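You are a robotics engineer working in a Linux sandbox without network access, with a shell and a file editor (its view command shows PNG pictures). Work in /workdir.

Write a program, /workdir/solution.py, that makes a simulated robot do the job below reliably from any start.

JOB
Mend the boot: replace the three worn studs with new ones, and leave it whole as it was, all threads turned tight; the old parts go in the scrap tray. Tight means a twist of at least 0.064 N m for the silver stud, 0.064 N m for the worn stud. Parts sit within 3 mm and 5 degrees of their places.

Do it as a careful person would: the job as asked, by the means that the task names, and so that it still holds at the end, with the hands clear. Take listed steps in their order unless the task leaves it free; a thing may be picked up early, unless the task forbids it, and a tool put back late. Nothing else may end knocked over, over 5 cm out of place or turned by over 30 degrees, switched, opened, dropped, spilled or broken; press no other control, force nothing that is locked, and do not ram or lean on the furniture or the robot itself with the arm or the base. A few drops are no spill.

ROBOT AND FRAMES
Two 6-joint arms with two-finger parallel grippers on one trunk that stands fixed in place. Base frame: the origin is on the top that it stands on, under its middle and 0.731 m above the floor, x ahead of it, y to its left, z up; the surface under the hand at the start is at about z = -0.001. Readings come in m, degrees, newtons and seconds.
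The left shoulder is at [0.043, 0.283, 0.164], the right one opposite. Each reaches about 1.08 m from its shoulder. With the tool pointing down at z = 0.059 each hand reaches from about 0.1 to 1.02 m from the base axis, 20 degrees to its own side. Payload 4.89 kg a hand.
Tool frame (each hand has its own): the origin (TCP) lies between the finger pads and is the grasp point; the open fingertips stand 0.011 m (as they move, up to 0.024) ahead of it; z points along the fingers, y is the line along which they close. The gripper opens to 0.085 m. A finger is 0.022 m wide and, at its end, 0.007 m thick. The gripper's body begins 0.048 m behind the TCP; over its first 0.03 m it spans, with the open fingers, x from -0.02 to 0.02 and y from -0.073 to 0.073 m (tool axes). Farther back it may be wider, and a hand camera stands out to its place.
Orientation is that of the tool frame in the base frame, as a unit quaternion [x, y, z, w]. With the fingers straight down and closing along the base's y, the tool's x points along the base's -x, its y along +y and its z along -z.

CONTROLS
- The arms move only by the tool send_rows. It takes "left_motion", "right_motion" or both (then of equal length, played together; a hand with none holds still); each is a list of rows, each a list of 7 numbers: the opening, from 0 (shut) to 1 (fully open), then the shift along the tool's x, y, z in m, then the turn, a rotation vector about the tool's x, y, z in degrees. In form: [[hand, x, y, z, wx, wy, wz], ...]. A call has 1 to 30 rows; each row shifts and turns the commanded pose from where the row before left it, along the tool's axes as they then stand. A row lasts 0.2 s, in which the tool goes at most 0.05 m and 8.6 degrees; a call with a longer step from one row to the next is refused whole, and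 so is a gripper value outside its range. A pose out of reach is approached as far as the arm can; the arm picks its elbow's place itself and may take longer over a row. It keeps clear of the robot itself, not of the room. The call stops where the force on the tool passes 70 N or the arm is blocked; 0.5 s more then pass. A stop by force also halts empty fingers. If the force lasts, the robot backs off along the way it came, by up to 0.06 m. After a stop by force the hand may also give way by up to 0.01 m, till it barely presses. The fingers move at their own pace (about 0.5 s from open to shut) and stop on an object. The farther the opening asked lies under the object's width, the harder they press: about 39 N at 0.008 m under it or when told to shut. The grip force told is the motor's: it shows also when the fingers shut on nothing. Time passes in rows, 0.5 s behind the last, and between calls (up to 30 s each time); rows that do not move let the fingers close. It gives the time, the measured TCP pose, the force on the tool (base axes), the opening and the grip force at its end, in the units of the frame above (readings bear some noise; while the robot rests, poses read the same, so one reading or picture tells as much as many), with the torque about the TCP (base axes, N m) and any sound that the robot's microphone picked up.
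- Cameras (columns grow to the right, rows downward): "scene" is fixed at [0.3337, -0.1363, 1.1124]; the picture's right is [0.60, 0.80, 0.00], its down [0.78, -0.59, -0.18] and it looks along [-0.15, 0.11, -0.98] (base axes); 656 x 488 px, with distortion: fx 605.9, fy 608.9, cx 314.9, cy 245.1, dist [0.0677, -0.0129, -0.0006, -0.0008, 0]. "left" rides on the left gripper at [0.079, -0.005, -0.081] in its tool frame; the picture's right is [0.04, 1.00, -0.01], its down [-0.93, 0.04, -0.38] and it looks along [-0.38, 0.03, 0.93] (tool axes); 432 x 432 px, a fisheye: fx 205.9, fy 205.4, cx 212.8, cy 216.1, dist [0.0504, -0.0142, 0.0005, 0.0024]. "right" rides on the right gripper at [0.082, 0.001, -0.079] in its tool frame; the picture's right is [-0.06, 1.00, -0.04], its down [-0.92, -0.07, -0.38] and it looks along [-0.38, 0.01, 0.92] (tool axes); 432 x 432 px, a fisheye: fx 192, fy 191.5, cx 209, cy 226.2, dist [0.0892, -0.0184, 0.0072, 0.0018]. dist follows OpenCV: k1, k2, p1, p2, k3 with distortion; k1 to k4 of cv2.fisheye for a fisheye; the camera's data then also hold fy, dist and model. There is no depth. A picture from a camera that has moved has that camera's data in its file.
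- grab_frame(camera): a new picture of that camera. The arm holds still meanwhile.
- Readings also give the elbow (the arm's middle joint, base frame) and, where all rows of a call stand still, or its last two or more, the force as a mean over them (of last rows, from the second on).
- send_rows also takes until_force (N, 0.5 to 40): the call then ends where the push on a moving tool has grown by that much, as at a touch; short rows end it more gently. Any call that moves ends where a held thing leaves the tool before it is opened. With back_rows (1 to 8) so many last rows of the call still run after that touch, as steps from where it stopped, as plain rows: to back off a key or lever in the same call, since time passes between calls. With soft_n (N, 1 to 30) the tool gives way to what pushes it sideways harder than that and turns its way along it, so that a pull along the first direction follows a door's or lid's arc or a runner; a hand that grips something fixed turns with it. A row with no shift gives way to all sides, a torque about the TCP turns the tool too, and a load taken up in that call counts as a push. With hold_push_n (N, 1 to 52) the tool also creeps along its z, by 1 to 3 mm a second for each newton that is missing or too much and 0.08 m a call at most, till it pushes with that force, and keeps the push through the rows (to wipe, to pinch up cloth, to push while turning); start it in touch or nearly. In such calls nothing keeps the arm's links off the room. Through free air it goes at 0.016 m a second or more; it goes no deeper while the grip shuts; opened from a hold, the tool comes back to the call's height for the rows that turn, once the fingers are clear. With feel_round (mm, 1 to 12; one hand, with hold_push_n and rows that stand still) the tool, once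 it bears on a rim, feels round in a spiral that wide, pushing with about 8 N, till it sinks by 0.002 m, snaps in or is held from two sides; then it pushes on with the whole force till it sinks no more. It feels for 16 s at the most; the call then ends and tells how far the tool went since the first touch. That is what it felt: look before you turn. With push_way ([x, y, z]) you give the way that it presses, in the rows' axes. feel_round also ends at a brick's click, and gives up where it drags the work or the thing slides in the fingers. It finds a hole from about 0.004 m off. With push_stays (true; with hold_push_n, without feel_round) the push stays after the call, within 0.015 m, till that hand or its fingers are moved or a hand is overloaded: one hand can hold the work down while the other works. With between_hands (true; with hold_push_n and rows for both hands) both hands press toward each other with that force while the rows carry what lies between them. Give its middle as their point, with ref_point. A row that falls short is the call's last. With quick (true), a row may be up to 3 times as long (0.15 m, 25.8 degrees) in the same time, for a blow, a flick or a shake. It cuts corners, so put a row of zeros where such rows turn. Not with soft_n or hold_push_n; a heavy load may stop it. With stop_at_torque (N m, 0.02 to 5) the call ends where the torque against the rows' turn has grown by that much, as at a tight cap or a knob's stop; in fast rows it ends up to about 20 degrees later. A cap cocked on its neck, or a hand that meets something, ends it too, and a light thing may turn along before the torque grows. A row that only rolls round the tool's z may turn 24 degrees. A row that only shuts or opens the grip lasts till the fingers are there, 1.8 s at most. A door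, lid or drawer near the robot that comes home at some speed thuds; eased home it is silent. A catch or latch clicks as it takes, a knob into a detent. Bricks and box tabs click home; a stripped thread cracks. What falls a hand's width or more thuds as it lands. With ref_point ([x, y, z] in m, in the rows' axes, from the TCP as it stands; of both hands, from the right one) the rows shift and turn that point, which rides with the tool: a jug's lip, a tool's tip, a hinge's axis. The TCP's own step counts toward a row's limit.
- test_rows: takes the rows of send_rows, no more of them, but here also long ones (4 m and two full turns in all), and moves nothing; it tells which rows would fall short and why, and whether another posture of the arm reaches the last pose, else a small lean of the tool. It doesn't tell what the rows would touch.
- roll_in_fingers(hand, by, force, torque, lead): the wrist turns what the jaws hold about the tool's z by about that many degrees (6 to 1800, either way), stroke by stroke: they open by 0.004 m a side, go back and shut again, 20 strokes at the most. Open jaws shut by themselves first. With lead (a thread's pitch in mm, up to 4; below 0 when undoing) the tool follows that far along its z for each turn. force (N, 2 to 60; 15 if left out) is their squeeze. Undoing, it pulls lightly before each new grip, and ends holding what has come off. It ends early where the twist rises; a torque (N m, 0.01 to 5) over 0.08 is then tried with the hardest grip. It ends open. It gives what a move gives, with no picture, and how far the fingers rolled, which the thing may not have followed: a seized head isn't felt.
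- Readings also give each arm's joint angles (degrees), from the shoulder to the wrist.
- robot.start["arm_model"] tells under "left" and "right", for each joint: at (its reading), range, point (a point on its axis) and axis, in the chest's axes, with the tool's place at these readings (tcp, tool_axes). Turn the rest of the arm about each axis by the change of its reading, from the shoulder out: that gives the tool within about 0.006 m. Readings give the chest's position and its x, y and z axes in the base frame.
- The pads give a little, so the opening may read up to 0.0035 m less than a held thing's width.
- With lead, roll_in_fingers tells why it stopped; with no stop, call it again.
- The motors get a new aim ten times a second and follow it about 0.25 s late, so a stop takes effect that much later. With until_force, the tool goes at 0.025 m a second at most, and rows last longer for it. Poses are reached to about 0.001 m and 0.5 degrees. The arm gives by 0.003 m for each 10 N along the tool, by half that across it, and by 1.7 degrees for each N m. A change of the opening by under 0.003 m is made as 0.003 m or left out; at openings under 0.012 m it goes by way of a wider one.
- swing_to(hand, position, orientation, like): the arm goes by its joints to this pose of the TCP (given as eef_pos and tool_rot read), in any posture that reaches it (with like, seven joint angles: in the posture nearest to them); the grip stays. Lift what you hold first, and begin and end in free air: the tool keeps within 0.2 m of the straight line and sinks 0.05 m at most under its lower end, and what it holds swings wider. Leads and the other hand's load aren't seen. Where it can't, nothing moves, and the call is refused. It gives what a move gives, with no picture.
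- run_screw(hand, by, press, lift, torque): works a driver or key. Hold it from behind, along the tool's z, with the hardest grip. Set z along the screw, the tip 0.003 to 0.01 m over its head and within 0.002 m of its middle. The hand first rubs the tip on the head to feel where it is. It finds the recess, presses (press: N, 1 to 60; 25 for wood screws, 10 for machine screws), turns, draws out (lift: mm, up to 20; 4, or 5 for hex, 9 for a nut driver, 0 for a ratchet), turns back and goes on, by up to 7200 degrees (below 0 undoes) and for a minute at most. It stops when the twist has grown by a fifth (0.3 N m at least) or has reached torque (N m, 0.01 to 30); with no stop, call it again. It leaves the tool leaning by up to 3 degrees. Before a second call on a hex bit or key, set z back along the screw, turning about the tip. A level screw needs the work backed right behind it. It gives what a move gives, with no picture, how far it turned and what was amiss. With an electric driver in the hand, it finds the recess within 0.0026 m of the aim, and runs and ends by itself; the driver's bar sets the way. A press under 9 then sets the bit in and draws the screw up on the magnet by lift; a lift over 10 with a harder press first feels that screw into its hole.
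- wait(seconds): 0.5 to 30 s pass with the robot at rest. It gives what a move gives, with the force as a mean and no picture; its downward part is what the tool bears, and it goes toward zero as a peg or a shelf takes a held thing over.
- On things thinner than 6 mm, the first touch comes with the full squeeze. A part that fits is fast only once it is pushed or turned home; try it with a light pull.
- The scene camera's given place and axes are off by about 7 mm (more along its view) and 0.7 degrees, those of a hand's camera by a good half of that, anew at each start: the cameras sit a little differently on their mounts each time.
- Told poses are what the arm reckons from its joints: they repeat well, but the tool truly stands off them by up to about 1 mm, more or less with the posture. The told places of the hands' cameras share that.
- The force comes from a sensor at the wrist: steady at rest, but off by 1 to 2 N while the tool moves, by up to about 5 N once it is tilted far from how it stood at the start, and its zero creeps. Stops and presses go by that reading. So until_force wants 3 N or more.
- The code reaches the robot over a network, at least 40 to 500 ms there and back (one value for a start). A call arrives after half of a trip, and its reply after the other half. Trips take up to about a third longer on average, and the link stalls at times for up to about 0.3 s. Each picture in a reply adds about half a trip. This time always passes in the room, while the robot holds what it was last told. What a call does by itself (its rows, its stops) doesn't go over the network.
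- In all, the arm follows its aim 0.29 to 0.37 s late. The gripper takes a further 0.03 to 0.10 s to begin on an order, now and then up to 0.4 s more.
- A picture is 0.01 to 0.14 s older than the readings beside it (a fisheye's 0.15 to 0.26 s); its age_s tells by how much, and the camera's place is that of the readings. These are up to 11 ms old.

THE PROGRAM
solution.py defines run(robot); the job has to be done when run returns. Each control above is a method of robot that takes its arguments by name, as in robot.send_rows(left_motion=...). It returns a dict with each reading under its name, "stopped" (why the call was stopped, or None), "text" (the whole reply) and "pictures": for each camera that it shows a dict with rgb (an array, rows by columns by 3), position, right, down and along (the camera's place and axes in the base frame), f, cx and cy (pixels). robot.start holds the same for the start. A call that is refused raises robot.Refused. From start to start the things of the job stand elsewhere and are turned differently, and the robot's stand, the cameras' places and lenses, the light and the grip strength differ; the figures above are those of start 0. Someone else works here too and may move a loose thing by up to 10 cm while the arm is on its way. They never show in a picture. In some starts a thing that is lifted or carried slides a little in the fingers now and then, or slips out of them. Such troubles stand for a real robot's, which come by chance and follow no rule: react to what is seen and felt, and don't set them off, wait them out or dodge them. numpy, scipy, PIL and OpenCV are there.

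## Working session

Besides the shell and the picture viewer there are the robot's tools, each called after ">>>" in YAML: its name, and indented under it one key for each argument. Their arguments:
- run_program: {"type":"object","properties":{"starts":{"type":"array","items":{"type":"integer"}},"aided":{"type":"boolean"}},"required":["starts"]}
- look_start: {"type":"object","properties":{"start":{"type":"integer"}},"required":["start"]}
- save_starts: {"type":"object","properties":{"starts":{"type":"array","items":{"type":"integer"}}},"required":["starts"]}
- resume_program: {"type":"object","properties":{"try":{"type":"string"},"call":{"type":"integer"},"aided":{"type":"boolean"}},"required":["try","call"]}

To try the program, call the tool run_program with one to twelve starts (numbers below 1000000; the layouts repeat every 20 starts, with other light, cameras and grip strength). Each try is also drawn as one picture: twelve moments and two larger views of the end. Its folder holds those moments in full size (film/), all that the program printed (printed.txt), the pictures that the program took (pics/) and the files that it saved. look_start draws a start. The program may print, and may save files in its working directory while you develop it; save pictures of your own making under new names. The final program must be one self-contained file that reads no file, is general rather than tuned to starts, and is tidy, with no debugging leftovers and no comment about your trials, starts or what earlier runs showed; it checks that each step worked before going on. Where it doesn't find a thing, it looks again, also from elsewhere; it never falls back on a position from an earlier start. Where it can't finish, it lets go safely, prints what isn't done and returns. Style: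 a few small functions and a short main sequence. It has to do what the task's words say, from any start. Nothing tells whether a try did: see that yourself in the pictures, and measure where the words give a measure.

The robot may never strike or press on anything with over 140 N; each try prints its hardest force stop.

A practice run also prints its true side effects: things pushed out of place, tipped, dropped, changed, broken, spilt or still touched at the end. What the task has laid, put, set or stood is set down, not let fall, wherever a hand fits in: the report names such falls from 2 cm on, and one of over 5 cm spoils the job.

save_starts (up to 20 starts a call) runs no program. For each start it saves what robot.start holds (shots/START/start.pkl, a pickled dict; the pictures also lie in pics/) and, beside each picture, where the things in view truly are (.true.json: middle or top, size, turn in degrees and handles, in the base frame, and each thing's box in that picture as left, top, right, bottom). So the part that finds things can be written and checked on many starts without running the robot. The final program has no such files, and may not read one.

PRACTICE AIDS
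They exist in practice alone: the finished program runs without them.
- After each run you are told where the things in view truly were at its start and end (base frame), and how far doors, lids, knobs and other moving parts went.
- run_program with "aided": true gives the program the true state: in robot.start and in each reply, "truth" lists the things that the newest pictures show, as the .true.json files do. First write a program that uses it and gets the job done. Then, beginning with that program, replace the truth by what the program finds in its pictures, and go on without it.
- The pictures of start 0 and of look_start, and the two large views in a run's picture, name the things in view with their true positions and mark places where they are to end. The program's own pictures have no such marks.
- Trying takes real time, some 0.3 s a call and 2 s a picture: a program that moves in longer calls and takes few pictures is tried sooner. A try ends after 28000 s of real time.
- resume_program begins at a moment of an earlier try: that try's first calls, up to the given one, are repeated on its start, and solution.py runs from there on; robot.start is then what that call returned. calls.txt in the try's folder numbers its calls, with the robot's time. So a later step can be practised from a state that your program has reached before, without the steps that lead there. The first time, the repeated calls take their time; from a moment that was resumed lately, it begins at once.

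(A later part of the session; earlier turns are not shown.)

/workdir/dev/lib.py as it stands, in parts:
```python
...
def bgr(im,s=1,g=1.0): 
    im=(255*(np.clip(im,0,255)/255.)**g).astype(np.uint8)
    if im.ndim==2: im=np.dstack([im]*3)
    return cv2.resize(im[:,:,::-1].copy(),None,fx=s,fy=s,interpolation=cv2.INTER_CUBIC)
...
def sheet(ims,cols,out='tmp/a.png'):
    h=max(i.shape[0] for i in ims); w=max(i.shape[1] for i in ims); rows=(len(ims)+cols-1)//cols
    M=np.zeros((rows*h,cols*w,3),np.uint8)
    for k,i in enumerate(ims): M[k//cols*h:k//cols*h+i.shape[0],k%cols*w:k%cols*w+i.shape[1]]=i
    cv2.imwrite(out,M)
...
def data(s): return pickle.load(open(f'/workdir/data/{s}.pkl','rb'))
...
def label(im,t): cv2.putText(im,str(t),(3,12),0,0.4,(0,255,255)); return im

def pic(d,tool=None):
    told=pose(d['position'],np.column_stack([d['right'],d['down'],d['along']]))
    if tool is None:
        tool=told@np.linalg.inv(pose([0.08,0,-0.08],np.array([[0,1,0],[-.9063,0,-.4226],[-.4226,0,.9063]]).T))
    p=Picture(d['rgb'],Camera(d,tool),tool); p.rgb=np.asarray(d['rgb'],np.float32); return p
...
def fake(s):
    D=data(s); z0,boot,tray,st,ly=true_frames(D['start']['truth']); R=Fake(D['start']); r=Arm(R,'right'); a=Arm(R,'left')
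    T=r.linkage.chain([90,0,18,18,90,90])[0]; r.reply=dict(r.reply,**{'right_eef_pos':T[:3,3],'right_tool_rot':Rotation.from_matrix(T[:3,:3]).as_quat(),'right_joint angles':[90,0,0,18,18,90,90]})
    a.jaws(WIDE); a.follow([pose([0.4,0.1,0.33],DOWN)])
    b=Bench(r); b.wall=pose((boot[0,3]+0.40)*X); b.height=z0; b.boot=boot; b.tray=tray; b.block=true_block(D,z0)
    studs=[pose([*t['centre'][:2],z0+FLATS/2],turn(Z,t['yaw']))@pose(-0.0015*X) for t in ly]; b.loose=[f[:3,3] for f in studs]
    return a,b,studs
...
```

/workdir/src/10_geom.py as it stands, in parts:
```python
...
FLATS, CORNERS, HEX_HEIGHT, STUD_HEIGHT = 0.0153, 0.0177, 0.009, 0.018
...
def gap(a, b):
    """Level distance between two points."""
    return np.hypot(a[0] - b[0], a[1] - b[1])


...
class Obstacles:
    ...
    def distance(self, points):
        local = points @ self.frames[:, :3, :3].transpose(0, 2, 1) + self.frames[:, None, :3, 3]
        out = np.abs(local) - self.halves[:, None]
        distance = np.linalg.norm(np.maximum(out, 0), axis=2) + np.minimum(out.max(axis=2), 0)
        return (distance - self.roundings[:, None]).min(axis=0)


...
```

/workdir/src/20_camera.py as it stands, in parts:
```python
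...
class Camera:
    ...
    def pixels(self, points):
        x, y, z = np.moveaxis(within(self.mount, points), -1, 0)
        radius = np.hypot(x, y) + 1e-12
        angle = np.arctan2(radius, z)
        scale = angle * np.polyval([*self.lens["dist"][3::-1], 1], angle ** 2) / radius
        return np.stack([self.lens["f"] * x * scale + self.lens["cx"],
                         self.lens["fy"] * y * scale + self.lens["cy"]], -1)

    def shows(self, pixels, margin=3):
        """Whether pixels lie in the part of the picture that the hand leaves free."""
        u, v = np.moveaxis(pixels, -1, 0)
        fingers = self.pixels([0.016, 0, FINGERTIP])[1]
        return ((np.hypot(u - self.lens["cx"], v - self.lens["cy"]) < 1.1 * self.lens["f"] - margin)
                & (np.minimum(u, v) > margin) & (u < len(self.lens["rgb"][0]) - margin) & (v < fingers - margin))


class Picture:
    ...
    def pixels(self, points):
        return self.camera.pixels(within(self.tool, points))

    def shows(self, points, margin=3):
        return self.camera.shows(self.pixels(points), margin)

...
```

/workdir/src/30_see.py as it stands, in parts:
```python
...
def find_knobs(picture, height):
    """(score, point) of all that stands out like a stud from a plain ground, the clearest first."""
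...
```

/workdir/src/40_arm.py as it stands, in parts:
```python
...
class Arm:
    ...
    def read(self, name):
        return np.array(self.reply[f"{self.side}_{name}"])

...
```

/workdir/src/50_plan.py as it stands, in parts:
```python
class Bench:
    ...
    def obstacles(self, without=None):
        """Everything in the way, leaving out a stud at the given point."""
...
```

```bash
cd /workdir && cat src/50_plan.py src/60_survey.py src/70_handle.py; for f in dev/log.py dev/lib.py dev/e1.py dev/wrap.py dev/tips.py; do echo "#### $f"; cat $f; done
```

```text
class Bench:
    """What is known of the table and the things on it."""

    def __init__(self, spare):
        self.height, self.wall = -0.005, pose(0.6 * X)
        self.boot = self.tray = self.block = None
        self.loose, self.filled = [], set(range(len(BLOCK_HOLES)))
        foot, base = pose(spare.linkage.base * [1, 1, 0]), pose()
        self.fixed = [box(pose(s[:3]), 0 * Z, 0 * Z, s[3]) for s in spare.linkage.spheres(spare.joints)[:9]] + [
            box(foot, 0 * Z, 0.17 * Z, 0.062), box(foot, -0.01 * Z, -0.01 * Z, 0.078),
            box(foot, (-0.1, -0.1, -0.02), (0.1, 0.1, 0)), box(spare.tool, -0.25 * Z, -0.08 * Z, 0.11),
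            # the robot's mast: its foot, its bracket and its leaning pole
            box(base, (-0.015, 0, 0), (-0.015, 0, 0.04), 0.053),
            box(base, (-0.12, -0.026, 0.083), (0.076, 0.026, 0.114)),
            box(pose(0.11 * Z, turn(Y, -14)), 0 * Z, Z, 0.025),
            # all that lies beyond the spare arm
            box(base, (-1, -1, 0), (1, -0.5, 1))]

    def obstacles(self, without=None):
        """Everything in the way, leaving out a stud at the given point."""
        boxes = self.fixed + [box(pose(), (-1, -1, -1), (1, 1, self.height)), box(self.wall, (0, -1, 0), (1, 1, 1)),
                              box(self.wall, (-0.28, -1, 0.745), (1, 1, 1))]
        studs = list(self.loose)
        if self.boot is not None:
            sole = SOLE_HEIGHT
            boxes += [box(self.boot, (-0.142, -0.06, 0), (0.078, 0.06, 0.013)),
                      box(self.boot, (-0.125, -0.028, 0), (0, 0.028, sole - 0.01), 0.01),
                      box(self.boot, (0.005, -0.038, 0.07), (0.095, 0.036, sole - 0.01), 0.01),
                      box(self.boot, (0.09, -0.025, 0.1), (0.132, 0.02, sole - 0.01), 0.01)]
            studs += [self.seat(i) + 0.008 * Z for i in range(len(SEATS))]
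        if self.block is not None:
            boxes += [box(self.block, np.multiply(BLOCK_SIZE, (-0.5, -0.5, 0)), np.multiply(BLOCK_SIZE, (0.5, 0.5, 1)))]
            studs += [self.hole(i) + 0.008 * Z for i in self.filled]
        if self.tray is not None:
            x, y, rim = np.multiply(TRAY_SIZE, (0.5, 0.5, 1)) - 0.002
            boxes += [box(self.tray, low, high, 0.002) for s in (-1, 1) for low, high in (
                ((s * x, -y, 0), (s * x, y, rim)), ((-x, s * y, 0), (x, s * y, rim)))]
        return Obstacles(boxes + [box(pose(p), 0 * Z, 0 * Z, 0.012) for p in studs
                                  if without is None or np.linalg.norm(p - without) > 0.015])

    def seat(self, index):
        return apply(self.boot, [*SEATS[index], SEAT_HEIGHT])

    def free_holes(self):
        return [i for i in range(len(BLOCK_HOLES)) if i not in self.filled]

    def hole(self, index):
        return apply(self.block, [BLOCK_HOLES[index], 0, BLOCK_SIZE[2]])


class Planner:
    """Finds poses and paths on which the arm and the hand keep clear of the obstacles."""

    def __init__(self, arm, bench, opening, target=None):
        self.arm, self.obstacles = arm, bench.obstacles(target)
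        self.hand = hand_spheres(opening, arm.camera.mount)

    def room(self, tool, q=None):
        """The least clearance in a pose; negative where it cannot be taken."""
        q = self.arm.linkage.joints(tool) if q is None else q
        if q is None or abs(q[4] - 90) > 65 or not -25 < q[3] < 165:
            return -1.0
        links = self.arm.linkage.spheres(q)
        distance = self.obstacles.distance(np.vstack([apply(tool, self.hand[:, :3]), links[:, :3]]))
        return (distance - np.concatenate([self.hand[:, 3], links[:, 3] + 0.005])).min()

    def can_land(self, tool, least=0.0015):
        """Whether the hand can sink from above to a pose just over the ground."""
        return all(self.room(lifted(tool, height)) > least for height in (least + 0.002, HOVER))

    def exits(self, tool):
        """Poses in free air that can be reached from a pose by going up or backing off."""
        found, least = [], min(self.room(tool), 0.004) - 0.002
        for way in (Z, (Z - tool[:3, 2]) / 2, -tool[:3, 2]):
            for i in range(31):
                here = pose(way * 0.01 * i) @ tool
                room = self.room(here)
                if room < least or (i and here[2, 3] > 0.36):
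                    break
                if room > 0.015 and i % 3 == 0:
                    found.append(here)
            if found and found[-1][2, 3] > 0.22:
                break
        return sorted(found, key=lambda here: here[2, 3])

    def route(self, goal):
        """A clear path from where the tool is to a pose, or None."""
        linkage, outs, ins = self.arm.linkage, self.exits(self.arm.tool), self.exits(goal)
        for height in np.arange(0, 0.37, 0.04) if outs and ins else ():
            out, over = (next((p for p in poses if p[2, 3] >= height), poses[-1]) for poses in (outs, ins))
            start, end = linkage.joints(out), linkage.joints(over)
            count = int(np.abs((end - start) * [1, 1, 1, 0.5, 0.5, 0.2]).max()) + 2
            if all(self.room(linkage.chain(q)[0], q) > 0.014 for q in np.linspace(start, end, count)):
                return [out, out] + self.arm.sweep(start, end) + [over, goal]
        return None

    def ranked(self, options, least=0.003):
        """Of (cost, pose) pairs, the poses that can be taken: the roomiest and nearest first."""
        scored = []
        for cost, tool in options:
            room = self.room(tool)
            if room > least:
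                travel = np.abs(self.arm.linkage.joints(tool) - self.arm.joints).max()
                scored.append((cost + 0.008 / min(room, 0.02) + travel / 400, tool))
        return [tool for _, tool in sorted(scored, key=lambda pair: pair[0])]

    def go(self, options, least=0.003):
        """Move to the best of the poses that there is a path to, and return it."""
        for tool in self.ranked(options, least)[:12]:
            path = self.route(tool)
            if path:
                self.arm.follow(path)
                return tool
        raise Setback("no clear way for the arm")


# ---------------------------------------------------------------- finding things

UPRIGHT = [(0, turn(Z, yaw) @ DOWN) for yaw in range(0, 360, 30)]
TOUR = [(0.27, 0.02, 0.42), (0.27, -0.2, 0.36), (0.14, -0.02, 0.3), (0.15, -0.22, 0.24), (0.4, -0.12, 0.3),
        (0.4, 0.16, 0.34), (0.18, 0.2, 0.34), (0.36, -0.36, 0.26)]


def look(arm, bench):
    """Take a picture, and note the places of the tray and the block where it shows them whole."""
    picture = arm.look()
    tray, whole = find_box(picture, bench.height, TRAY_SIZE, False)
    if whole:
        bench.tray = tray
    block, whole = find_box(picture, bench.height, BLOCK_SIZE, True)
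    if whole:
        flipped = bench.block is not None and block[:3, 0] @ bench.block[:3, 0] < 0
        bench.block = block @ spun(Z, 180 * flipped)
    return picture


def view(arm, bench, point, distance, attitudes=UPRIGHT):
    """Look at a point from about that far above it, or from as near to that as there is room."""
    planner, options, camera = Planner(arm, bench, arm.width), [], arm.camera
    for farther, aside in itertools.product((0, 0.03, 0.07, 0.12, 0.17), grid(0, 0.2, 0.2).reshape(-1, 3)):
        eye = point + (distance + farther) * (Z + aside)
        if planner.obstacles.distance(np.linspace(point, eye, 20)[4:]).min() > 0.008:
            for cost, axes in attitudes:
                tool = pose(eye - axes @ camera.mount[:3, 3], axes)
                if camera.shows(camera.pixels(within(tool, point)), 25):
                    options.append((cost + 15 * farther + 4 * np.linalg.norm(aside), tool))
    planner.go(options, 0.008)
    return look(arm, bench)


def survey(arm, bench):
    """Look over the table until the boot, the block and the tray are found."""
    for x, y, height in TOUR:
        boot = find_boot(view(arm, bench, np.array([x, y, 0]), height), bench.height)
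        bench.boot = bench.boot if boot is None else boot
        if all(thing is not None for thing in (bench.boot, bench.block, bench.tray)):
            picture = view(arm, bench, np.array([0.42, -0.1, 0]), 0.36, [(0, turn(Z, -90) @ DOWN)])
            wall = find_wall(picture, bench.height)
            bench.wall = bench.wall if wall is None else wall
            return
    raise Setback("the boot, the stud block or the tray was not found")


def spot_worn(picture, seat, reach=0.006):
    """The middle of a worn stud's hexagon on a seat and the heading of a corner; or None."""
    middle, depth, corner = find_spot(picture, np.exp(picture.light - picture.warm), seat + MIDDLE * Z, 0.008, reach)
    brown = picture.at(picture.warm - picture.light, grid(middle, 0.004, 0.001)).min()
    return (middle, corner) if depth > 0.2 and brown > 0.6 else None


def calibrate(arm, bench):
    """Find how the camera truly sits, and the boot's exact place, from several views of the worn studs."""
    picture = view(arm, bench, apply(bench.boot, SEAT_HEIGHT * Z), 0.26)
    worn = [i for i in range(len(SEATS)) if spot_worn(picture, bench.seat(i), 0.016)]
    sightings = []
    for k, yaw in enumerate(range(-210, 90, 40)):
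        lean, distance = (28, 0, -28, 0)[k % 4], (0.13, 0.24, 0.13, 0.135)[k % 4]
        attitudes = [(abs(by) / 30 + 3 * less, turn(Z, yaw + by) @ DOWN @ turn(X, lean * (1 - less)))
                     for by in (-20, 0, 20) for less in (0, 0.5, 1)]
        picture = view(arm, bench, bench.seat(worn[k * len(worn) // 8]), distance, attitudes)
        for i in worn:
            if picture.shows(bench.seat(i), 25) and picture.slant(bench.seat(i)) < 0.7:
                found = spot_worn(picture, bench.seat(i), 0.02)
                if found:
                    sightings.append((picture, i, picture.pixels(found[0])))
    mount, boot = arm.camera.mount, bench.boot

    def misfit(v):
        arm.camera.mount = mount @ pose(v[:3], Rotation.from_rotvec(v[3:6]).as_matrix())
        bench.boot = boot @ pose(v[6:9], Rotation.from_rotvec(v[9] * Z).as_matrix())
        errors = [p.pixels(bench.seat(i) + MIDDLE * Z) - pixel for p, i, pixel in sightings]
        return np.concatenate([*errors, 50 * v[:3], 30 * v[3:6]])

    errors = misfit(optimize.least_squares(misfit, np.zeros(10), x_scale=0.001, loss="soft_l1", f_scale=0.5).x)
    bench.height = bench.boot[2, 3]
    print('cal', len(sightings), np.std(errors).round(2), 'height', bench.height)
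    return worn


# ---------------------------------------------------------------- handling loose studs

def side_grip(stud, tilt, ahead):
    """The tool across a lying stud, leaning towards the frame's x, with the pads' lowest corner
    just above the ground and that far ahead of the frame's origin."""
    axes = turn(Y, tilt) @ turn(Z, 180) @ DOWN
    corner = axes @ [np.copysign(PAD_WIDTH / 2, tilt), 0, FINGERTIP]
    return stud @ pose([ahead, 0, PAD_GAP - FLATS / 2] - corner, axes)


def carrying_grips(stud):
    """(cost, pose, opening) of grips by which a lying stud can be carried, best by its sides."""
    grips = []
    for yaw, tilt in itertools.product(range(0, 360, 15), (-45, -30, -15, 0, 15, 30)):
        across = STUD_OUTLINE @ turn(Z, yaw)[:2, 1]
        frame = stud @ spun(Z, yaw) @ pose((across.max() + across.min()) / 2 * Y)
        for aside in (0,) if yaw % 90 or tilt else (0, -0.007, 0.007):
            cost = abs(tilt) / 40 + bool(yaw % 180) / 2 + bool(yaw % 90) + bool(aside) / 2
            ahead = np.copysign(PAD_WIDTH / 2 * (1 - abs(tilt) / 45), tilt) + aside
            grips.append((cost, side_grip(frame, tilt, ahead), np.ptp(across) + 0.005))
    return grips


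def at_hole(bench, index, hold):
    """Tool poses that have a held stud upright, its thread's end at the mouth of a hole in the block."""
    return [pose(bench.hole(index) + (HEX_HEIGHT / 2 + THREAD_LENGTH) * Z, turn(Z, yaw) @ turn(Y, -90)) @ hold
            for yaw in range(0, 360, 10)]


def standing_holds(arm, bench):
    """(cost, the tool in the stud's frame) of the grips that can stand a lying stud in a free hole.

    They take the hexagon's front half at a slant, which leaves the thread free.
    """
    holds, planner = [], Planner(arm, bench, LOOSE)
    for cost, tilt in ((0, 30), (0.3, 25), (0.6, 60)):
        ahead = (FLATS / 2 - PAD_GAP) / np.tan(np.radians(tilt)) - 0.0005
        hold = side_grip(pose(), tilt, ahead) @ spun(Z, 180 * (tilt > 45))
        if any(planner.can_land(tool, 0.005) for i in bench.free_holes() for tool in at_hole(bench, i, hold)):
            holds.append((cost, hold))
    return holds


def open_places(arm, bench, hold):
    """Tool poses that lay a held stud on the open table, where it can be taken at a slant."""
    planner, holds = Planner(arm, bench, WIDE), standing_holds(arm, bench)
    spots = grid(np.array([0.28, -0.05, bench.height + FLATS / 2]), 0.3, 0.03).reshape(-1, 3)
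    spots = spots[(planner.obstacles.distance(spots + 0.04 * Z) > 0.047) & (spots[:, 0] > 0.05)]
    found = []
    for spot in sorted(spots, key=lambda spot: gap(spot, arm.tool[:3, 3])):
        for stud in (pose(spot, turn(Z, yaw)) for yaw in range(0, 360, 30)):
            costs = [cost for cost, next_hold in holds if planner.can_land(stud @ next_hold, 0.012)]
            if costs and planner.can_land(stud @ hold, 0.012):
                found.append((min(costs), stud @ hold))
        if len(found) > 12:
            break
    return found


#### dev/log.py
import time, pickle
np.set_printoptions(precision=4,suppress=True,linewidth=200)
class Logged:
    def __init__(s,robot,verbose=True):
        s.r=robot; s.start=robot.start; s.Refused=robot.Refused; s.n=0; s.t0=time.time(); s.truth=robot.start.get('truth'); s.verbose=verbose
    def __getattr__(s,name):
        def call(**kw):
            rep=getattr(s.r,name)(**kw); s.n+=1
            if name=='grab_frame':
                s.truth=rep.get('truth',s.truth); return rep
            if 'clock' not in rep: return rep
            k='right' if 'right_motion' in kw else 'left'
            extra=[l[:150] for l in rep['text'].split('\n') if not l.startswith(('left_','right_','chest','clock','right joints','left joints','stops so')) and 'changed by as much' not in l]
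            opts={a:b for a,b in kw.items() if 'motion' not in a}
            if (s.verbose and name!='wait') or extra:
                print(f"  #{s.n} t={rep['clock']}/{time.time()-s.t0:.0f} {k[0]}{len(kw.get(k+'_motion',[]))} {opts or ''} p={rep[k+'_eef_pos']} F={rep.get(k+'_mean force',rep[k+'_ft_force'])} Tz={rep[k+'_wrist_torque'][2]} w={rep[k+'_gripper_width']} gf={rep[k+'_finger_force']} j6={rep[k+'_joint angles'][6]}"+(' STOP' if rep['stopped'] else '')+(' >> '+' | '.join(extra) if extra else ''),flush=True)
            return rep
        return call
def true_frames(T):
    ly=[t for t in T if t['name']=='silver stud' and t['tilt']>60]; z0=ly[0]['foot_top_z'][0]
    st=[t for t in T if t['name']=='silver stud' and t['tilt']==0 and t['centre'][2]<0.1][0]
    w=np.array([t['centre'] for t in T if t['name']=='worn stud']); by=[t['yaw'] for t in T if t['name']=='worn stud'][0]
    boot=pose([0,0,z0],turn(Z,by)); boot[:2,3]=w[:,:2].mean(0)-turn(Z,by)[:2,:2]@SEATS[[0,3,4]].mean(0)
    tr=[t for t in T if t['name']=='scrap tray' and 'top' in t][0]; tray=pose([*tr['top'][:2],z0],turn(Z,tr['yaw']))
    return z0,boot,tray,st,ly
def tofile():
    import sys
    sys.stdout=open('log.txt','w',buffering=1)

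import inspect
def _look(self):
    self.reply = self.robot.wait(seconds=0.5)
    d=self.robot.grab_frame(camera=self.side)["pictures"][self.side]
    tag='/'.join(f.function for f in inspect.stack()[1:6] if f.function not in ('look','view','run','<module>','main','call','wrap','_run','_run_code','_run_module_as_main'))
    pickle.dump(dict(png=cv2.imencode('.png',np.asarray(d['rgb'],np.uint8))[1],lens={k:v for k,v in d.items() if k!='rgb'},tool=self.tool,mount=self.camera.mount,truth=self.robot.truth,tag=tag),open(f'p_{self.robot.n:04}.pkl','wb'))
    print(f'  #{self.robot.n} picture {tag}')
    return Picture(d["rgb"], self.camera, self.tool)
Arm.look=_look
def near(robot,p,name='stud'):
    return min((t for t in robot.truth if t['name'].endswith(name) and 'centre' in t),key=lambda t:np.linalg.norm(np.array(t['centre'])-p),default=None)
def brief(t): return t and (t['centre'],t['yaw'],t['tilt'],t['foot_top_z'])
#### dev/lib.py
import glob,json,pickle,sys,os
for _f in sorted(glob.glob('/workdir/src/*.py')): exec(compile(open(_f).read(),_f,'exec'))
np.set_printoptions(precision=4,suppress=True,linewidth=200)
def load(path,corr=np.eye(4)):
    d=json.load(open(path[:-4]+'.json'))
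    for k in ('position','right','down','along','dist'): d[k]=np.array(d[k],float)
    d['rgb']=cv2.imread(path)[:,:,::-1].copy(); return pic(d)
def bgr(im,s=1,g=1.0): 
    im=(255*(np.clip(im,0,255)/255.)**g).astype(np.uint8)
    if im.ndim==2: im=np.dstack([im]*3)
    return cv2.resize(im[:,:,::-1].copy(),None,fx=s,fy=s,interpolation=cv2.INTER_CUBIC)
def line(im,pic,P,s=1,col=(0,255,0),off=(0,0)):
    P=np.array(P,float); Q=np.vstack([np.linspace(a,b,8) for a,b in zip(P,P[1:])])
    cv2.polylines(im,[np.round(((pic.pixels(Q)-off+0.5)*s-0.5)*16).astype(np.int32)],False,col,1,cv2.LINE_AA,4)
def drawbox(im,pic,b,s=1,col=(0,255,0)):
    F=np.linalg.inv(b[0]); h=b[1]
    for ax in range(3):
        for u in (-1,1):
            for v in (-1,1):
                a=np.roll([-1,u,v],ax)*h; c=np.roll([1,u,v],ax)*h
                line(im,pic,apply(F,[a,c]),s,col)
def sheet(ims,cols,out='tmp/a.png'):
    h=max(i.shape[0] for i in ims); w=max(i.shape[1] for i in ims); rows=(len(ims)+cols-1)//cols
    M=np.zeros((rows*h,cols*w,3),np.uint8)
    for k,i in enumerate(ims): M[k//cols*h:k//cols*h+i.shape[0],k%cols*w:k%cols*w+i.shape[1]]=i
    cv2.imwrite(out,M)
exec(open('/workdir/dev/log.py').read())
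def ray(p,uv):
    r=optimize.least_squares(lambda a:p.pixels(p.place[:3,3]+p.place[:3,:3]@Rotation.from_rotvec([*a,0]).apply(Z))-uv,[0.01,0.01])
    return p.place[:3,:3]@Rotation.from_rotvec([*r.x,0]).apply(Z)
def hit(p,uv,n,d):
    r=ray(p,np.array(uv,float)); o=p.place[:3,3]; return o+r*(d-n@o)/(n@r)
def tri(obs):
    A=np.zeros((3,3));b=np.zeros(3)
    for p,uv in obs:
        r=ray(p,np.array(uv,float)); M=np.eye(3)-np.outer(r,r); A+=M; b+=M@p.place[:3,3]
    return np.linalg.solve(A,b)
def data(s): return pickle.load(open(f'/workdir/data/{s}.pkl','rb'))
def crop(p,P,h,s,g=1.0,norm=False):
    c=np.round(p.pixels(np.array(P))).astype(int); im=np.pad(p.rgb,((200,200),(200,200),(0,0)))[c[1]+200-h:c[1]+200+h,c[0]+200-h:c[0]+200+h]
    if norm: im=im*130/np.median(im)
    return bgr(im,s,g),c-h
def label(im,t): cv2.putText(im,str(t),(3,12),0,0.4,(0,255,255)); return im

def pic(d,tool=None):
    told=pose(d['position'],np.column_stack([d['right'],d['down'],d['along']]))
    if tool is None:
        tool=told@np.linalg.inv(pose([0.08,0,-0.08],np.array([[0,1,0],[-.9063,0,-.4226],[-.4226,0,.9063]]).T))
    p=Picture(d['rgb'],Camera(d,tool),tool); p.rgb=np.asarray(d['rgb'],np.float32); return p
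Picture.place=property(lambda s:s.tool@s.camera.mount)
def true_block(D,z0):
    bl=[t for x in D['pics'] for t in x[3] if t['name']=='stud block'][0]; return pose([*bl['centre'][:2],z0],turn(Z,bl['yaw']))
def shots(run):
    """pictures logged by a dev run: dict n -> Picture (with the mount known then), .truth"""
    out={}
    for f in sorted(glob.glob(f'/workdir/runs/{run}/p_*.pkl')):
        d=pickle.load(open(f,'rb')); rgb=cv2.imdecode(d['png'],1); lens=dict(d['lens'],rgb=rgb)
        c=Camera(lens,d['tool']); c.told=c.mount; c.mount=d['mount']; p=Picture(rgb,c,d['tool']); p.rgb=rgb.astype(np.float32); p.truth=d['truth']; p.tag=d['tag']; out[int(f[-8:-4])]=p
    return out
class Fake:
    """kinematic stand-in"""
    def __init__(s,start):
        s.start=start; s.rep=dict(start); s.L={k:Linkage(start,k) for k in ('left','right')}; s.rows=0
    def put(s,k,T):
        q=s.L[k].joints(T); assert q is not None
        s.rep=dict(s.rep,**{k+'_eef_pos':T[:3,3],k+'_tool_rot':Rotation.from_matrix(T[:3,:3]).as_quat(),k+'_joint angles':np.insert(q,2,0),'stopped':None})
    def send_rows(s,**kw):
        k='left' if 'left_motion' in kw else 'right'; T=pose(s.rep[k+'_eef_pos'],Rotation.from_quat(s.rep[k+'_tool_rot']).as_matrix())
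        for r in kw[k+'_motion']: T=T@pose(r[1:4],Rotation.from_rotvec(r[4:],degrees=True).as_matrix()); s.rows+=1
        s.put(k,T); s.rep[k+'_gripper_width']=r[0]*0.085; return s.rep
def fake(s):
    D=data(s); z0,boot,tray,st,ly=true_frames(D['start']['truth']); R=Fake(D['start']); r=Arm(R,'right'); a=Arm(R,'left')
    T=r.linkage.chain([90,0,18,18,90,90])[0]; r.reply=dict(r.reply,**{'right_eef_pos':T[:3,3],'right_tool_rot':Rotation.from_matrix(T[:3,:3]).as_quat(),'right_joint angles':[90,0,0,18,18,90,90]})
    a.jaws(WIDE); a.follow([pose([0.4,0.1,0.33],DOWN)])
    b=Bench(r); b.wall=pose((boot[0,3]+0.40)*X); b.height=z0; b.boot=boot; b.tray=tray; b.block=true_block(D,z0)
    studs=[pose([*t['centre'][:2],z0+FLATS/2],turn(Z,t['yaw']))@pose(-0.0015*X) for t in ly]; b.loose=[f[:3,3] for f in studs]
    return a,b,studs
def why(P,tool):
    a=P.arm; q=a.linkage.joints(tool)
    if q is None: return 'ik'
    if P.room(tool)==-1: return f'q4={q[3]:.0f},q5={q[4]:.0f}'
    links=a.linkage.spheres(q); S=np.vstack([np.c_[apply(tool,P.hand[:,:3]),P.hand[:,3]],links+[0,0,0,0.005]])
    O=P.obstacles; local=S[:,:3]@O.frames[:,:3,:3].transpose(0,2,1)+O.frames[:,None,:3,3]; out=np.abs(local)-O.halves[:,None]
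    d=np.linalg.norm(np.maximum(out,0),axis=2)+np.minimum(out.max(2),0)-O.roundings[:,None]-S[:,3]
    i,j=np.unravel_index(d.argmin(),d.shape); n=len(P.hand)
    return '%.0fmm %s vs %s'%(d.min()*1000,'hand'+str(P.hand[j,:3].round(2)) if j<n else f'link{j-n}',(O.halves[i]+O.roundings[i]).round(3))
#### dev/e1.py
def run(robot):
    robot=Logged(robot,False); tofile()
    z0,boot,tray,st,ly=true_frames(robot.truth)
    r=Arm(robot,'right'); a=Arm(robot,'left')
    a.jaws(WIDE); a.follow([pose([0.4,max(a.tool[1,3],0.1),0.33],DOWN)])
    stow(r); b=Bench(r)
    survey(a,b); worn=calibrate(a,b); print(worn,'boot err',(b.boot-boot)[:3,3],'z0',z0)
    b.loose=[np.array(t['centre']) for t in ly]; b.filled={1}
    robot.verbose=True
    for t in ly:
        p=view(a,b,np.array(t['centre']),0.13); F,sc=find_lying(p,np.array([*t['centre'][:2],b.height+FLATS/2]),0.006)
        P=Planner(a,b,LOOSE,F[:3,3]); H=[(c,F@h) for c,h in standing_holds(a,b) if P.can_land(F@h)]
        if not H: continue
        a.jaws(LOOSE); g=lifted(P.go([(-10*c*(c>0.5),lifted(g,HOVER)) for c,g in H],0.0015),-HOVER); a.settle(lifted(g,0.018))
        print('tilt',np.degrees(np.arccos(-g[2,2])),'touch',a.lower(g,0.004)); a.settle(lifted(a.tool,PAD_GAP)); a.send(a.jaws(0)); hold=np.linalg.inv(F)@a.tool
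        print('off',(a.tool-g)[:3,3]); a.follow([lifted(a.tool,HOVER)],0.01); a.look(); print('held',brief(near(robot,a.tool[:3,3])),apply(a.tool@np.linalg.inv(hold),0.0015*X))
        b.loose=[q for q in b.loose if gap(q,F[:3,3])>0.01]
        view(a,b,b.hole(1),0.2)
        P=Planner(a,b,LOOSE); opts=[(i,T) for i in b.free_holes() for T in at_hole(b,i,hold) if P.can_land(T,0.005)]
        back=lambda T: lifted(T@pose(-0.025*Z),0.008)
        over=P.go([(0,back(T)) for i,T in opts]); i,T=min(opts,key=lambda o:np.abs(back(o[1])-over).max())
        p=a.look(); m,depth,_=find_spot(p,np.exp(p.light),b.hole(i),0.0028,0.006); print('hole',m-b.hole(i),depth)
        T=pose(m-b.hole(i))@T; a.follow([lifted(T,0.008)],0.015); a.settle(lifted(T,0.003))
        h=a.lower(T,0.006); print('met',h)
        if h>-0.0015:
            a.send([a.row()]*3,hold_push_n=4,feel_round=3,push_way=(a.tool[:3,:3].T@-Z).round(4).tolist()); print('after feel',(a.tool-T)[:3,3])
        a.look(); print('before release',brief(near(robot,a.tool[:3,3])),m)
        a.send(a.jaws(LOOSE)); a.follow([lifted(a.tool,HOVER)],0.008); a.look(); print('released',brief(near(robot,m)),brief(near(robot,m,'block'))); b.filled.add(i)
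    print('real',time.time()-robot.t0)
#### dev/wrap.py
_run=run
def run(robot):
    import traceback
    try: _run(robot)
    except Exception: print(traceback.format_exc())
#### dev/tips.py
exec(open('dev/lib.py').read())
P=shots(sys.argv[1]); ns=[int(x) for x in sys.argv[2:]] or list(P)
sheet([label(crop(P[n],apply(P[n].tool,[0,0,0.02]),42,4,0.7)[0],f'{n} {P[n].tag}') for n in ns],4)
```

View /workdir/start0/pics/000_scene.png

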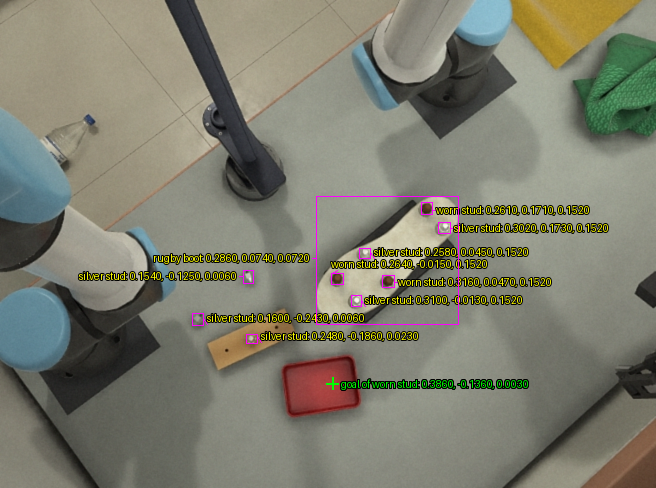

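```bash
cd /workdir && cat dev/e2.py; ls runs/019_start2 runs/020_start2; cat runs/019_start2/log.txt | cut -c1-260 | tail -40; cat runs/018_start2/calls.txt | tail -30 | cut -c1-200
```

```text
def run(robot):
    robot=Logged(robot,False)
    a=Arm(robot,'left'); C=[a.tool]
    def mv(rows,tag=''):
        for r in rows: C[0]=C[0]@pose(r[1:4],Rotation.from_rotvec(r[4:],degrees=True).as_matrix())
        a.send(rows); e=(a.tool-C[0])[:3,3]*1e4; w=Rotation.from_matrix(a.tool[:3,:3]@C[0][:3,:3].T).as_rotvec(degrees=True)*10
        print(tag+'(%.0f %.0f %.0f|%.0f %.0f %.0f)'%(*e,*w),end=' ')
    mv(a.rows_through([pose([0.42,0.2,0.2],DOWN)]),'go')
    for name,d,n in (('zero',(0,0,0),4),('x0.1',(0.0001,0,0),8),('x0.3',(0.0003,0,0),6),('-x0.3',(-0.0003,0,0),6),('z1',(0,0,0.001),6),('z10',(0,0,0.01),5),('-z10',(0,0,-0.01),5)):
        print('\n',name,end=' ')
        for i in range(n): mv([a.row(d)])
    print('\n roll',end=' ')
    for i in range(5): mv(a.twist(20))
    print('\n wait',end=' ')
    for i in range(3): a.reply=robot.wait(seconds=1); print(a.tool[:3,3],end=' ')
runs/019_start2:
calls.txt
film
film.png
p_0004.pkl
p_0007.pkl
p_0010.pkl
p_0013.pkl
p_0016.pkl
pics
printed.txt
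solution.py

runs/020_start2:
calls.txt
film
film.png
pics
printed.txt
solution.py
23 43.4 s wait
24 43.5 s grab_frame
25 46.8 s send_rows
26 47.9 s wait
27 47.9 s grab_frame
28 51.2 s send_rows
29 52.3 s wait
30 52.4 s grab_frame
31 55.7 s send_rows
32 56.8 s wait
33 56.9 s grab_frame
34 60.1 s send_rows
35 61.2 s wait
36 61.3 s grab_frame
37 64.6 s send_rows
38 65.7 s wait
39 65.8 s grab_frame
40 69.4 s send_rows
41 70.5 s wait
42 70.6 s grab_frame
43 77.7 s send_rows
44 79.5 s send_rows
45 80.5 s send_rows
46 81.4 s send_rows
47 82.4 s send_rows
48 83.3 s send_rows
49 86.3 s send_rows
50 87.3 s send_rows
51 88.4 s send_rows
52 89.6 s send_rowscat: runs/019_start2/log.txt: No such file or directory
```

```bash
cd /workdir && cat dev/collect.py | head -50; python3 - <<'E'
exec(open('dev/lib.py').read())
D=data(3)
print(D.keys()); 
for x in D['pics']: print(x[0], type(x[1]), type(x[2]))
for t in D['start']['truth']: print(t)
E
```

```text
def run(robot):
    robot=Logged(robot,False); tofile()
    z0,boot,tray,st,ly=true_frames(robot.truth)
    r=Arm(robot,'right'); a=Arm(robot,'left')
    D={'start':robot.start,'pics':[]}
    def keep(tag,p): D['pics'].append((tag,p.data,a.tool,robot.truth))
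    stow(r); keep('scene',Picture(robot.grab_frame(camera='scene')['pictures']['scene']))
    b=Bench(r); b.height=z0; b.boot=boot; b.tray=tray; b.loose=[pose(t['centre']) for t in ly]
    a.jaws(WIDE); a.follow([pose([0.4,a.tool[1,3],0.35],DOWN)])
    def V(tag,*args):
        t=time.process_time()
        try: keep(tag,view(a,b,*args)); print(tag,a.tool[:3,3],a.joints,round(time.process_time()-t,2))
        except Setback as e: print(tag,'SETBACK',e)
    V('over',np.array([0.25,-0.15,0]),0.38)
    V('over',np.array([*st['centre'][:2],0]),0.22)
    bl=[t for t in robot.truth if t['name']=='stud block'][0]; b.block=pose([*bl['centre'][:2],z0],turn(Z,bl['yaw']))
    for t in ly:
        V('lying',np.array(t['centre']),0.13)
        V('lying',np.array(t['centre']),0.13,(0.4,-0.3))
    for yaw,h,dx in ((-150,0.08,0),(-105,0.13,0.0),(-60,0.08,0.0),(-15,0.13,0.0),(30,0.08,0),(-60,0.08,0.07)):
        try:
            Planner(a,b.obstacles()).go([(np.hypot(x,y)*20+z*20,pose(b.hole(1)+[dx+x,y,h+z],turn(Z,yaw)@DOWN)) for x in (0,0.03) for y in (-0.03,0,0.03) for z in (0,0.04)],0.008); keep('cal',a.look())
        except Setback as e: print('cal',yaw,e)
    V('over',np.array([0.38,-0.08,0]),0.28)
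    V('boot',(b.seat(3)+b.seat(4))/2,0.15)
    V('boot',b.seat(0),0.15,(0,-0.3))
    V('over',np.array([0.14,0,0]),0.28)
    pickle.dump(D,open('data.pkl','wb'))
    print('real',time.time()-robot.t0)
dict_keys(['start', 'pics'])
scene <class 'dict'> <class 'numpy.ndarray'>
over <class 'dict'> <class 'numpy.ndarray'>
over <class 'dict'> <class 'numpy.ndarray'>
lying <class 'dict'> <class 'numpy.ndarray'>
lying <class 'dict'> <class 'numpy.ndarray'>
lying <class 'dict'> <class 'numpy.ndarray'>
lying <class 'dict'> <class 'numpy.ndarray'>
cal <class 'dict'> <class 'numpy.ndarray'>
cal <class 'dict'> <class 'numpy.ndarray'>
cal <class 'dict'> <class 'numpy.ndarray'>
cal <class 'dict'> <class 'numpy.ndarray'>
cal <class 'dict'> <class 'numpy.ndarray'>
cal <class 'dict'> <class 'numpy.ndarray'>
over <class 'dict'> <class 'numpy.ndarray'>
boot <class 'dict'> <class 'numpy.ndarray'>
boot <class 'dict'> <class 'numpy.ndarray'>
over <class 'dict'> <class 'numpy.ndarray'>
{'name': 'silver stud', 'centre': [0.095, -0.067, 0.004], 'size': [0.015, 0.018, 0.024], 'yaw': 41.0, 'tilt': 90, 'foot_top_z': [-0.004, 0.011]}
{'name': 'silver stud', 'centre': [0.272, 0.125, 0.149], 'size': [0.015, 0.018, 0.024], 'yaw': -97.0, 'tilt': 0, 'foot_top_z': [0.137, 0.161]}
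{'name': 'silver stud', 'centre': [0.208, 0.006, 0.149], 'size': [0.015, 0.018, 0.024], 'yaw': -97.0, 'tilt': 0, 'foot_top_z': [0.137, 0.161]}
{'name': 'silver stud', 'centre': [0.186, -0.256, 0.02], 'size': [0.015, 0.018, 0.024], 'yaw': 23.0, 'tilt': 0, 'foot_top_z': [0.008, 0.032]}
{'name': 'silver stud', 'centre': [0.139, -0.206, 0.004], 'size': [0.015, 0.018, 0.024], 'yaw': -168.0, 'tilt': 90, 'foot_top_z': [-0.004, 0.011]}
{'name': 'silver stud', 'centre': [0.249, -0.059, 0.149], 'size': [0.015, 0.018, 0.024], 'yaw': -97.0, 'tilt': 0, 'foot_top_z': [0.137, 0.161]}
{'name': 'worn stud', 'centre': [0.231, 0.13, 0.149], 'size': [0.015, 0.018, 0.024], 'yaw': -97.0, 'tilt': 0, 'foot_top_z': [0.137, 0.161]}
{'name': 'worn stud', 'centre': [0.265, -0.001, 0.149], 'size': [0.015, 0.018, 0.024], 'yaw': -97.0, 'tilt': 0, 'foot_top_z': [0.137, 0.161]}
{'name': 'worn stud', 'centre': [0.204, -0.054, 0.149], 'size': [0.015, 0.018, 0.024], 'yaw': -97.0, 'tilt': 0, 'foot_top_z': [0.137, 0.161]}
{'name': 'scrap tray', 'top': [0.345, -0.199, 0.0], 'size': [0.124, 0.084], 'yaw': -91.0}
{'name': 'rugby boot', 'centre': [0.24, 0.031, 0.07], 'size': [0.284, 0.12, 0.147], 'yaw': -97.0, 'tilt': 0, 'foot_top_z': [-0.004, 0.143]}
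```

```bash
cd /workdir && cat > tmp/k.py <<'E'
exec(open('dev/lib.py').read())
import time
for s in range(20):
    D=data(s); a,b,studs=fake(s); b.loose=[]; O=b.obstacles()
    out=[]
    for tag,d,tool,T in D['pics']:
        if tag!='over': continue
        p=pic(d,tool); t=time.time(); K=find_knobs(p,b.height+FLATS/2); dt=time.time()-t
        K=[(sc,q) for sc,q in K if O.distance(np.linspace(q,p.eye,40)).min()>0.004]
        r=[]
        for F in studs:
            vis=p.shows(F[:3,3]) and O.distance(np.linspace(F[:3,3],p.eye,40)).min()>0.004
            m=[(i,sc) for i,(sc,q) in enumerate(K) if gap(q,F[:3,3])<0.016]
            r.append('-' if not vis else ('%d:%.0f'%(m[0][0],m[0][1]*1000) if m else 'X'))
        f=[sc for sc,q in K if all(gap(q,F[:3,3])>0.025 for F in studs)]
        out.append(' '.join(r)+' f%d/%.0f'%(len(f),1000*max(f+[0])))
    print(s,' | '.join(out),'%.2f'%dt)
E
python3 tmp/k.py
```

```text
0 12:54 1:130 f17/182 | 6:72 0:145 f15/135 | 5:54 3:127 f6/160 | - 0:57 f3/41 0.18
1 1:70 0:74 f1/33 | 2:125 4:83 f8/150 | 4:43 X f4/136 | - - f2/80 0.19
2 10:99 12:65 f15/182 | 2:138 6:90 f11/157 | 6:63 4:94 f6/169 | 2:74 - f3/92 0.19
3 0:188 3:119 f7/177 | 2:119 0:188 f5/171 | - 5:44 f5/132 | 0:117 - f4/71 0.16
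4 12:58 1:137 f21/154 | 6:40 3:99 f9/161 | X - f4/99 | - - f2/94 0.18
5 X 2:24 f2/164 | X 3:45 f7/172 | 3:29 - f3/107 | - - f7/112 0.19
6 0:120 6:87 f10/106 | - 6:103 f11/134 | - 0:159 f5/137 | 0:96 - f4/63 0.17
7 2:56 3:40 f7/132 | 1:62 3:23 f5/123 | - 1:15 f1/105 | 4:89 5:37 f6/119 0.20
8 15:55 2:141 f18/155 | 9:36 1:148 f11/155 | - X f13/132 | 0:121 - f1/98 0.18
9 9:89 10:49 f11/141 | 5:111 4:116 f5/176 | - 4:31 f4/177 | - - f5/164 0.17
10 1:158 0:184 f3/90 | 0:173 2:140 f8/157 | - - f5/116 | 1:88 0:168 f1/36 0.17
11 1:120 6:41 f6/122 | 0:155 4:59 f8/135 | 0:111 - f2/70 | 0:181 - f2/64 0.17
12 4:85 0:148 f5/117 | 5:115 2:139 f8/164 | X 6:109 f9/166 | 2:85 - f3/104 0.16
13 2:63 1:90 f5/169 | - 3:77 f4/174 | - 1:58 f1/116 | 4:84 - f7/132 0.17
14 6:48 5:69 f5/162 | - - f3/182 | 1:139 - f1/143 | - 1:64 f2/120 0.19
15 7:106 12:50 f11/136 | 2:127 10:56 f10/174 | 5:94 6:28 f5/156 | - - f1/89 0.17
16 - 4:91 f25/106 | - 2:79 f4/143 | 0:91 - f1/90 | - 3:54 f4/79 0.17
17 3:95 1:103 f9/211 | 2:107 3:98 f3/168 | 2:109 - f5/137 | - 1:121 f6/150 0.17
18 4:75 5:70 f5/157 | 4:87 - f6/171 | 0:131 - f0/0 | - 6:98 f7/124 0.19
19 1:55 0:93 f0/0 | 4:67 2:74 f4/138 | 4:80 5:74 f4/139 | - - f3/23 0.16
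```

```bash
cd /workdir && cat > tmp/k2.py <<'E'
exec(open('dev/lib.py').read())
ims=[]
for s in map(int,sys.argv[1:]):
    D=data(s); a,b,studs=fake(s); b.loose=[]; O=b.obstacles()
    tag,d,tool,T=[x for x in D['pics'] if x[0]=='over'][0]
    p=pic(d,tool); K=find_knobs(p,b.height+FLATS/2)
    K=[(sc,q) for sc,q in K if O.distance(np.linspace(q,p.eye,40)).min()>0.004]
    im=bgr(p.rgb,1.3,0.8)
    for sc,q in K:
        u=(p.pixels(q)*1.3).astype(int); ok=any(gap(q,F[:3,3])<0.016 for F in studs)
        cv2.circle(im,tuple(map(int,u)),9,(0,255,0) if ok else (0,0,255),1); cv2.putText(im,'%.0f'%(sc*1000),(int(u[0])+9,int(u[1])),0,0.35,(0,255,255))
    ims.append(label(im,s))
sheet(ims,3)
E
python3 tmp/k2.py 0 2 4 5 8 16
```

```text
(no output)
```

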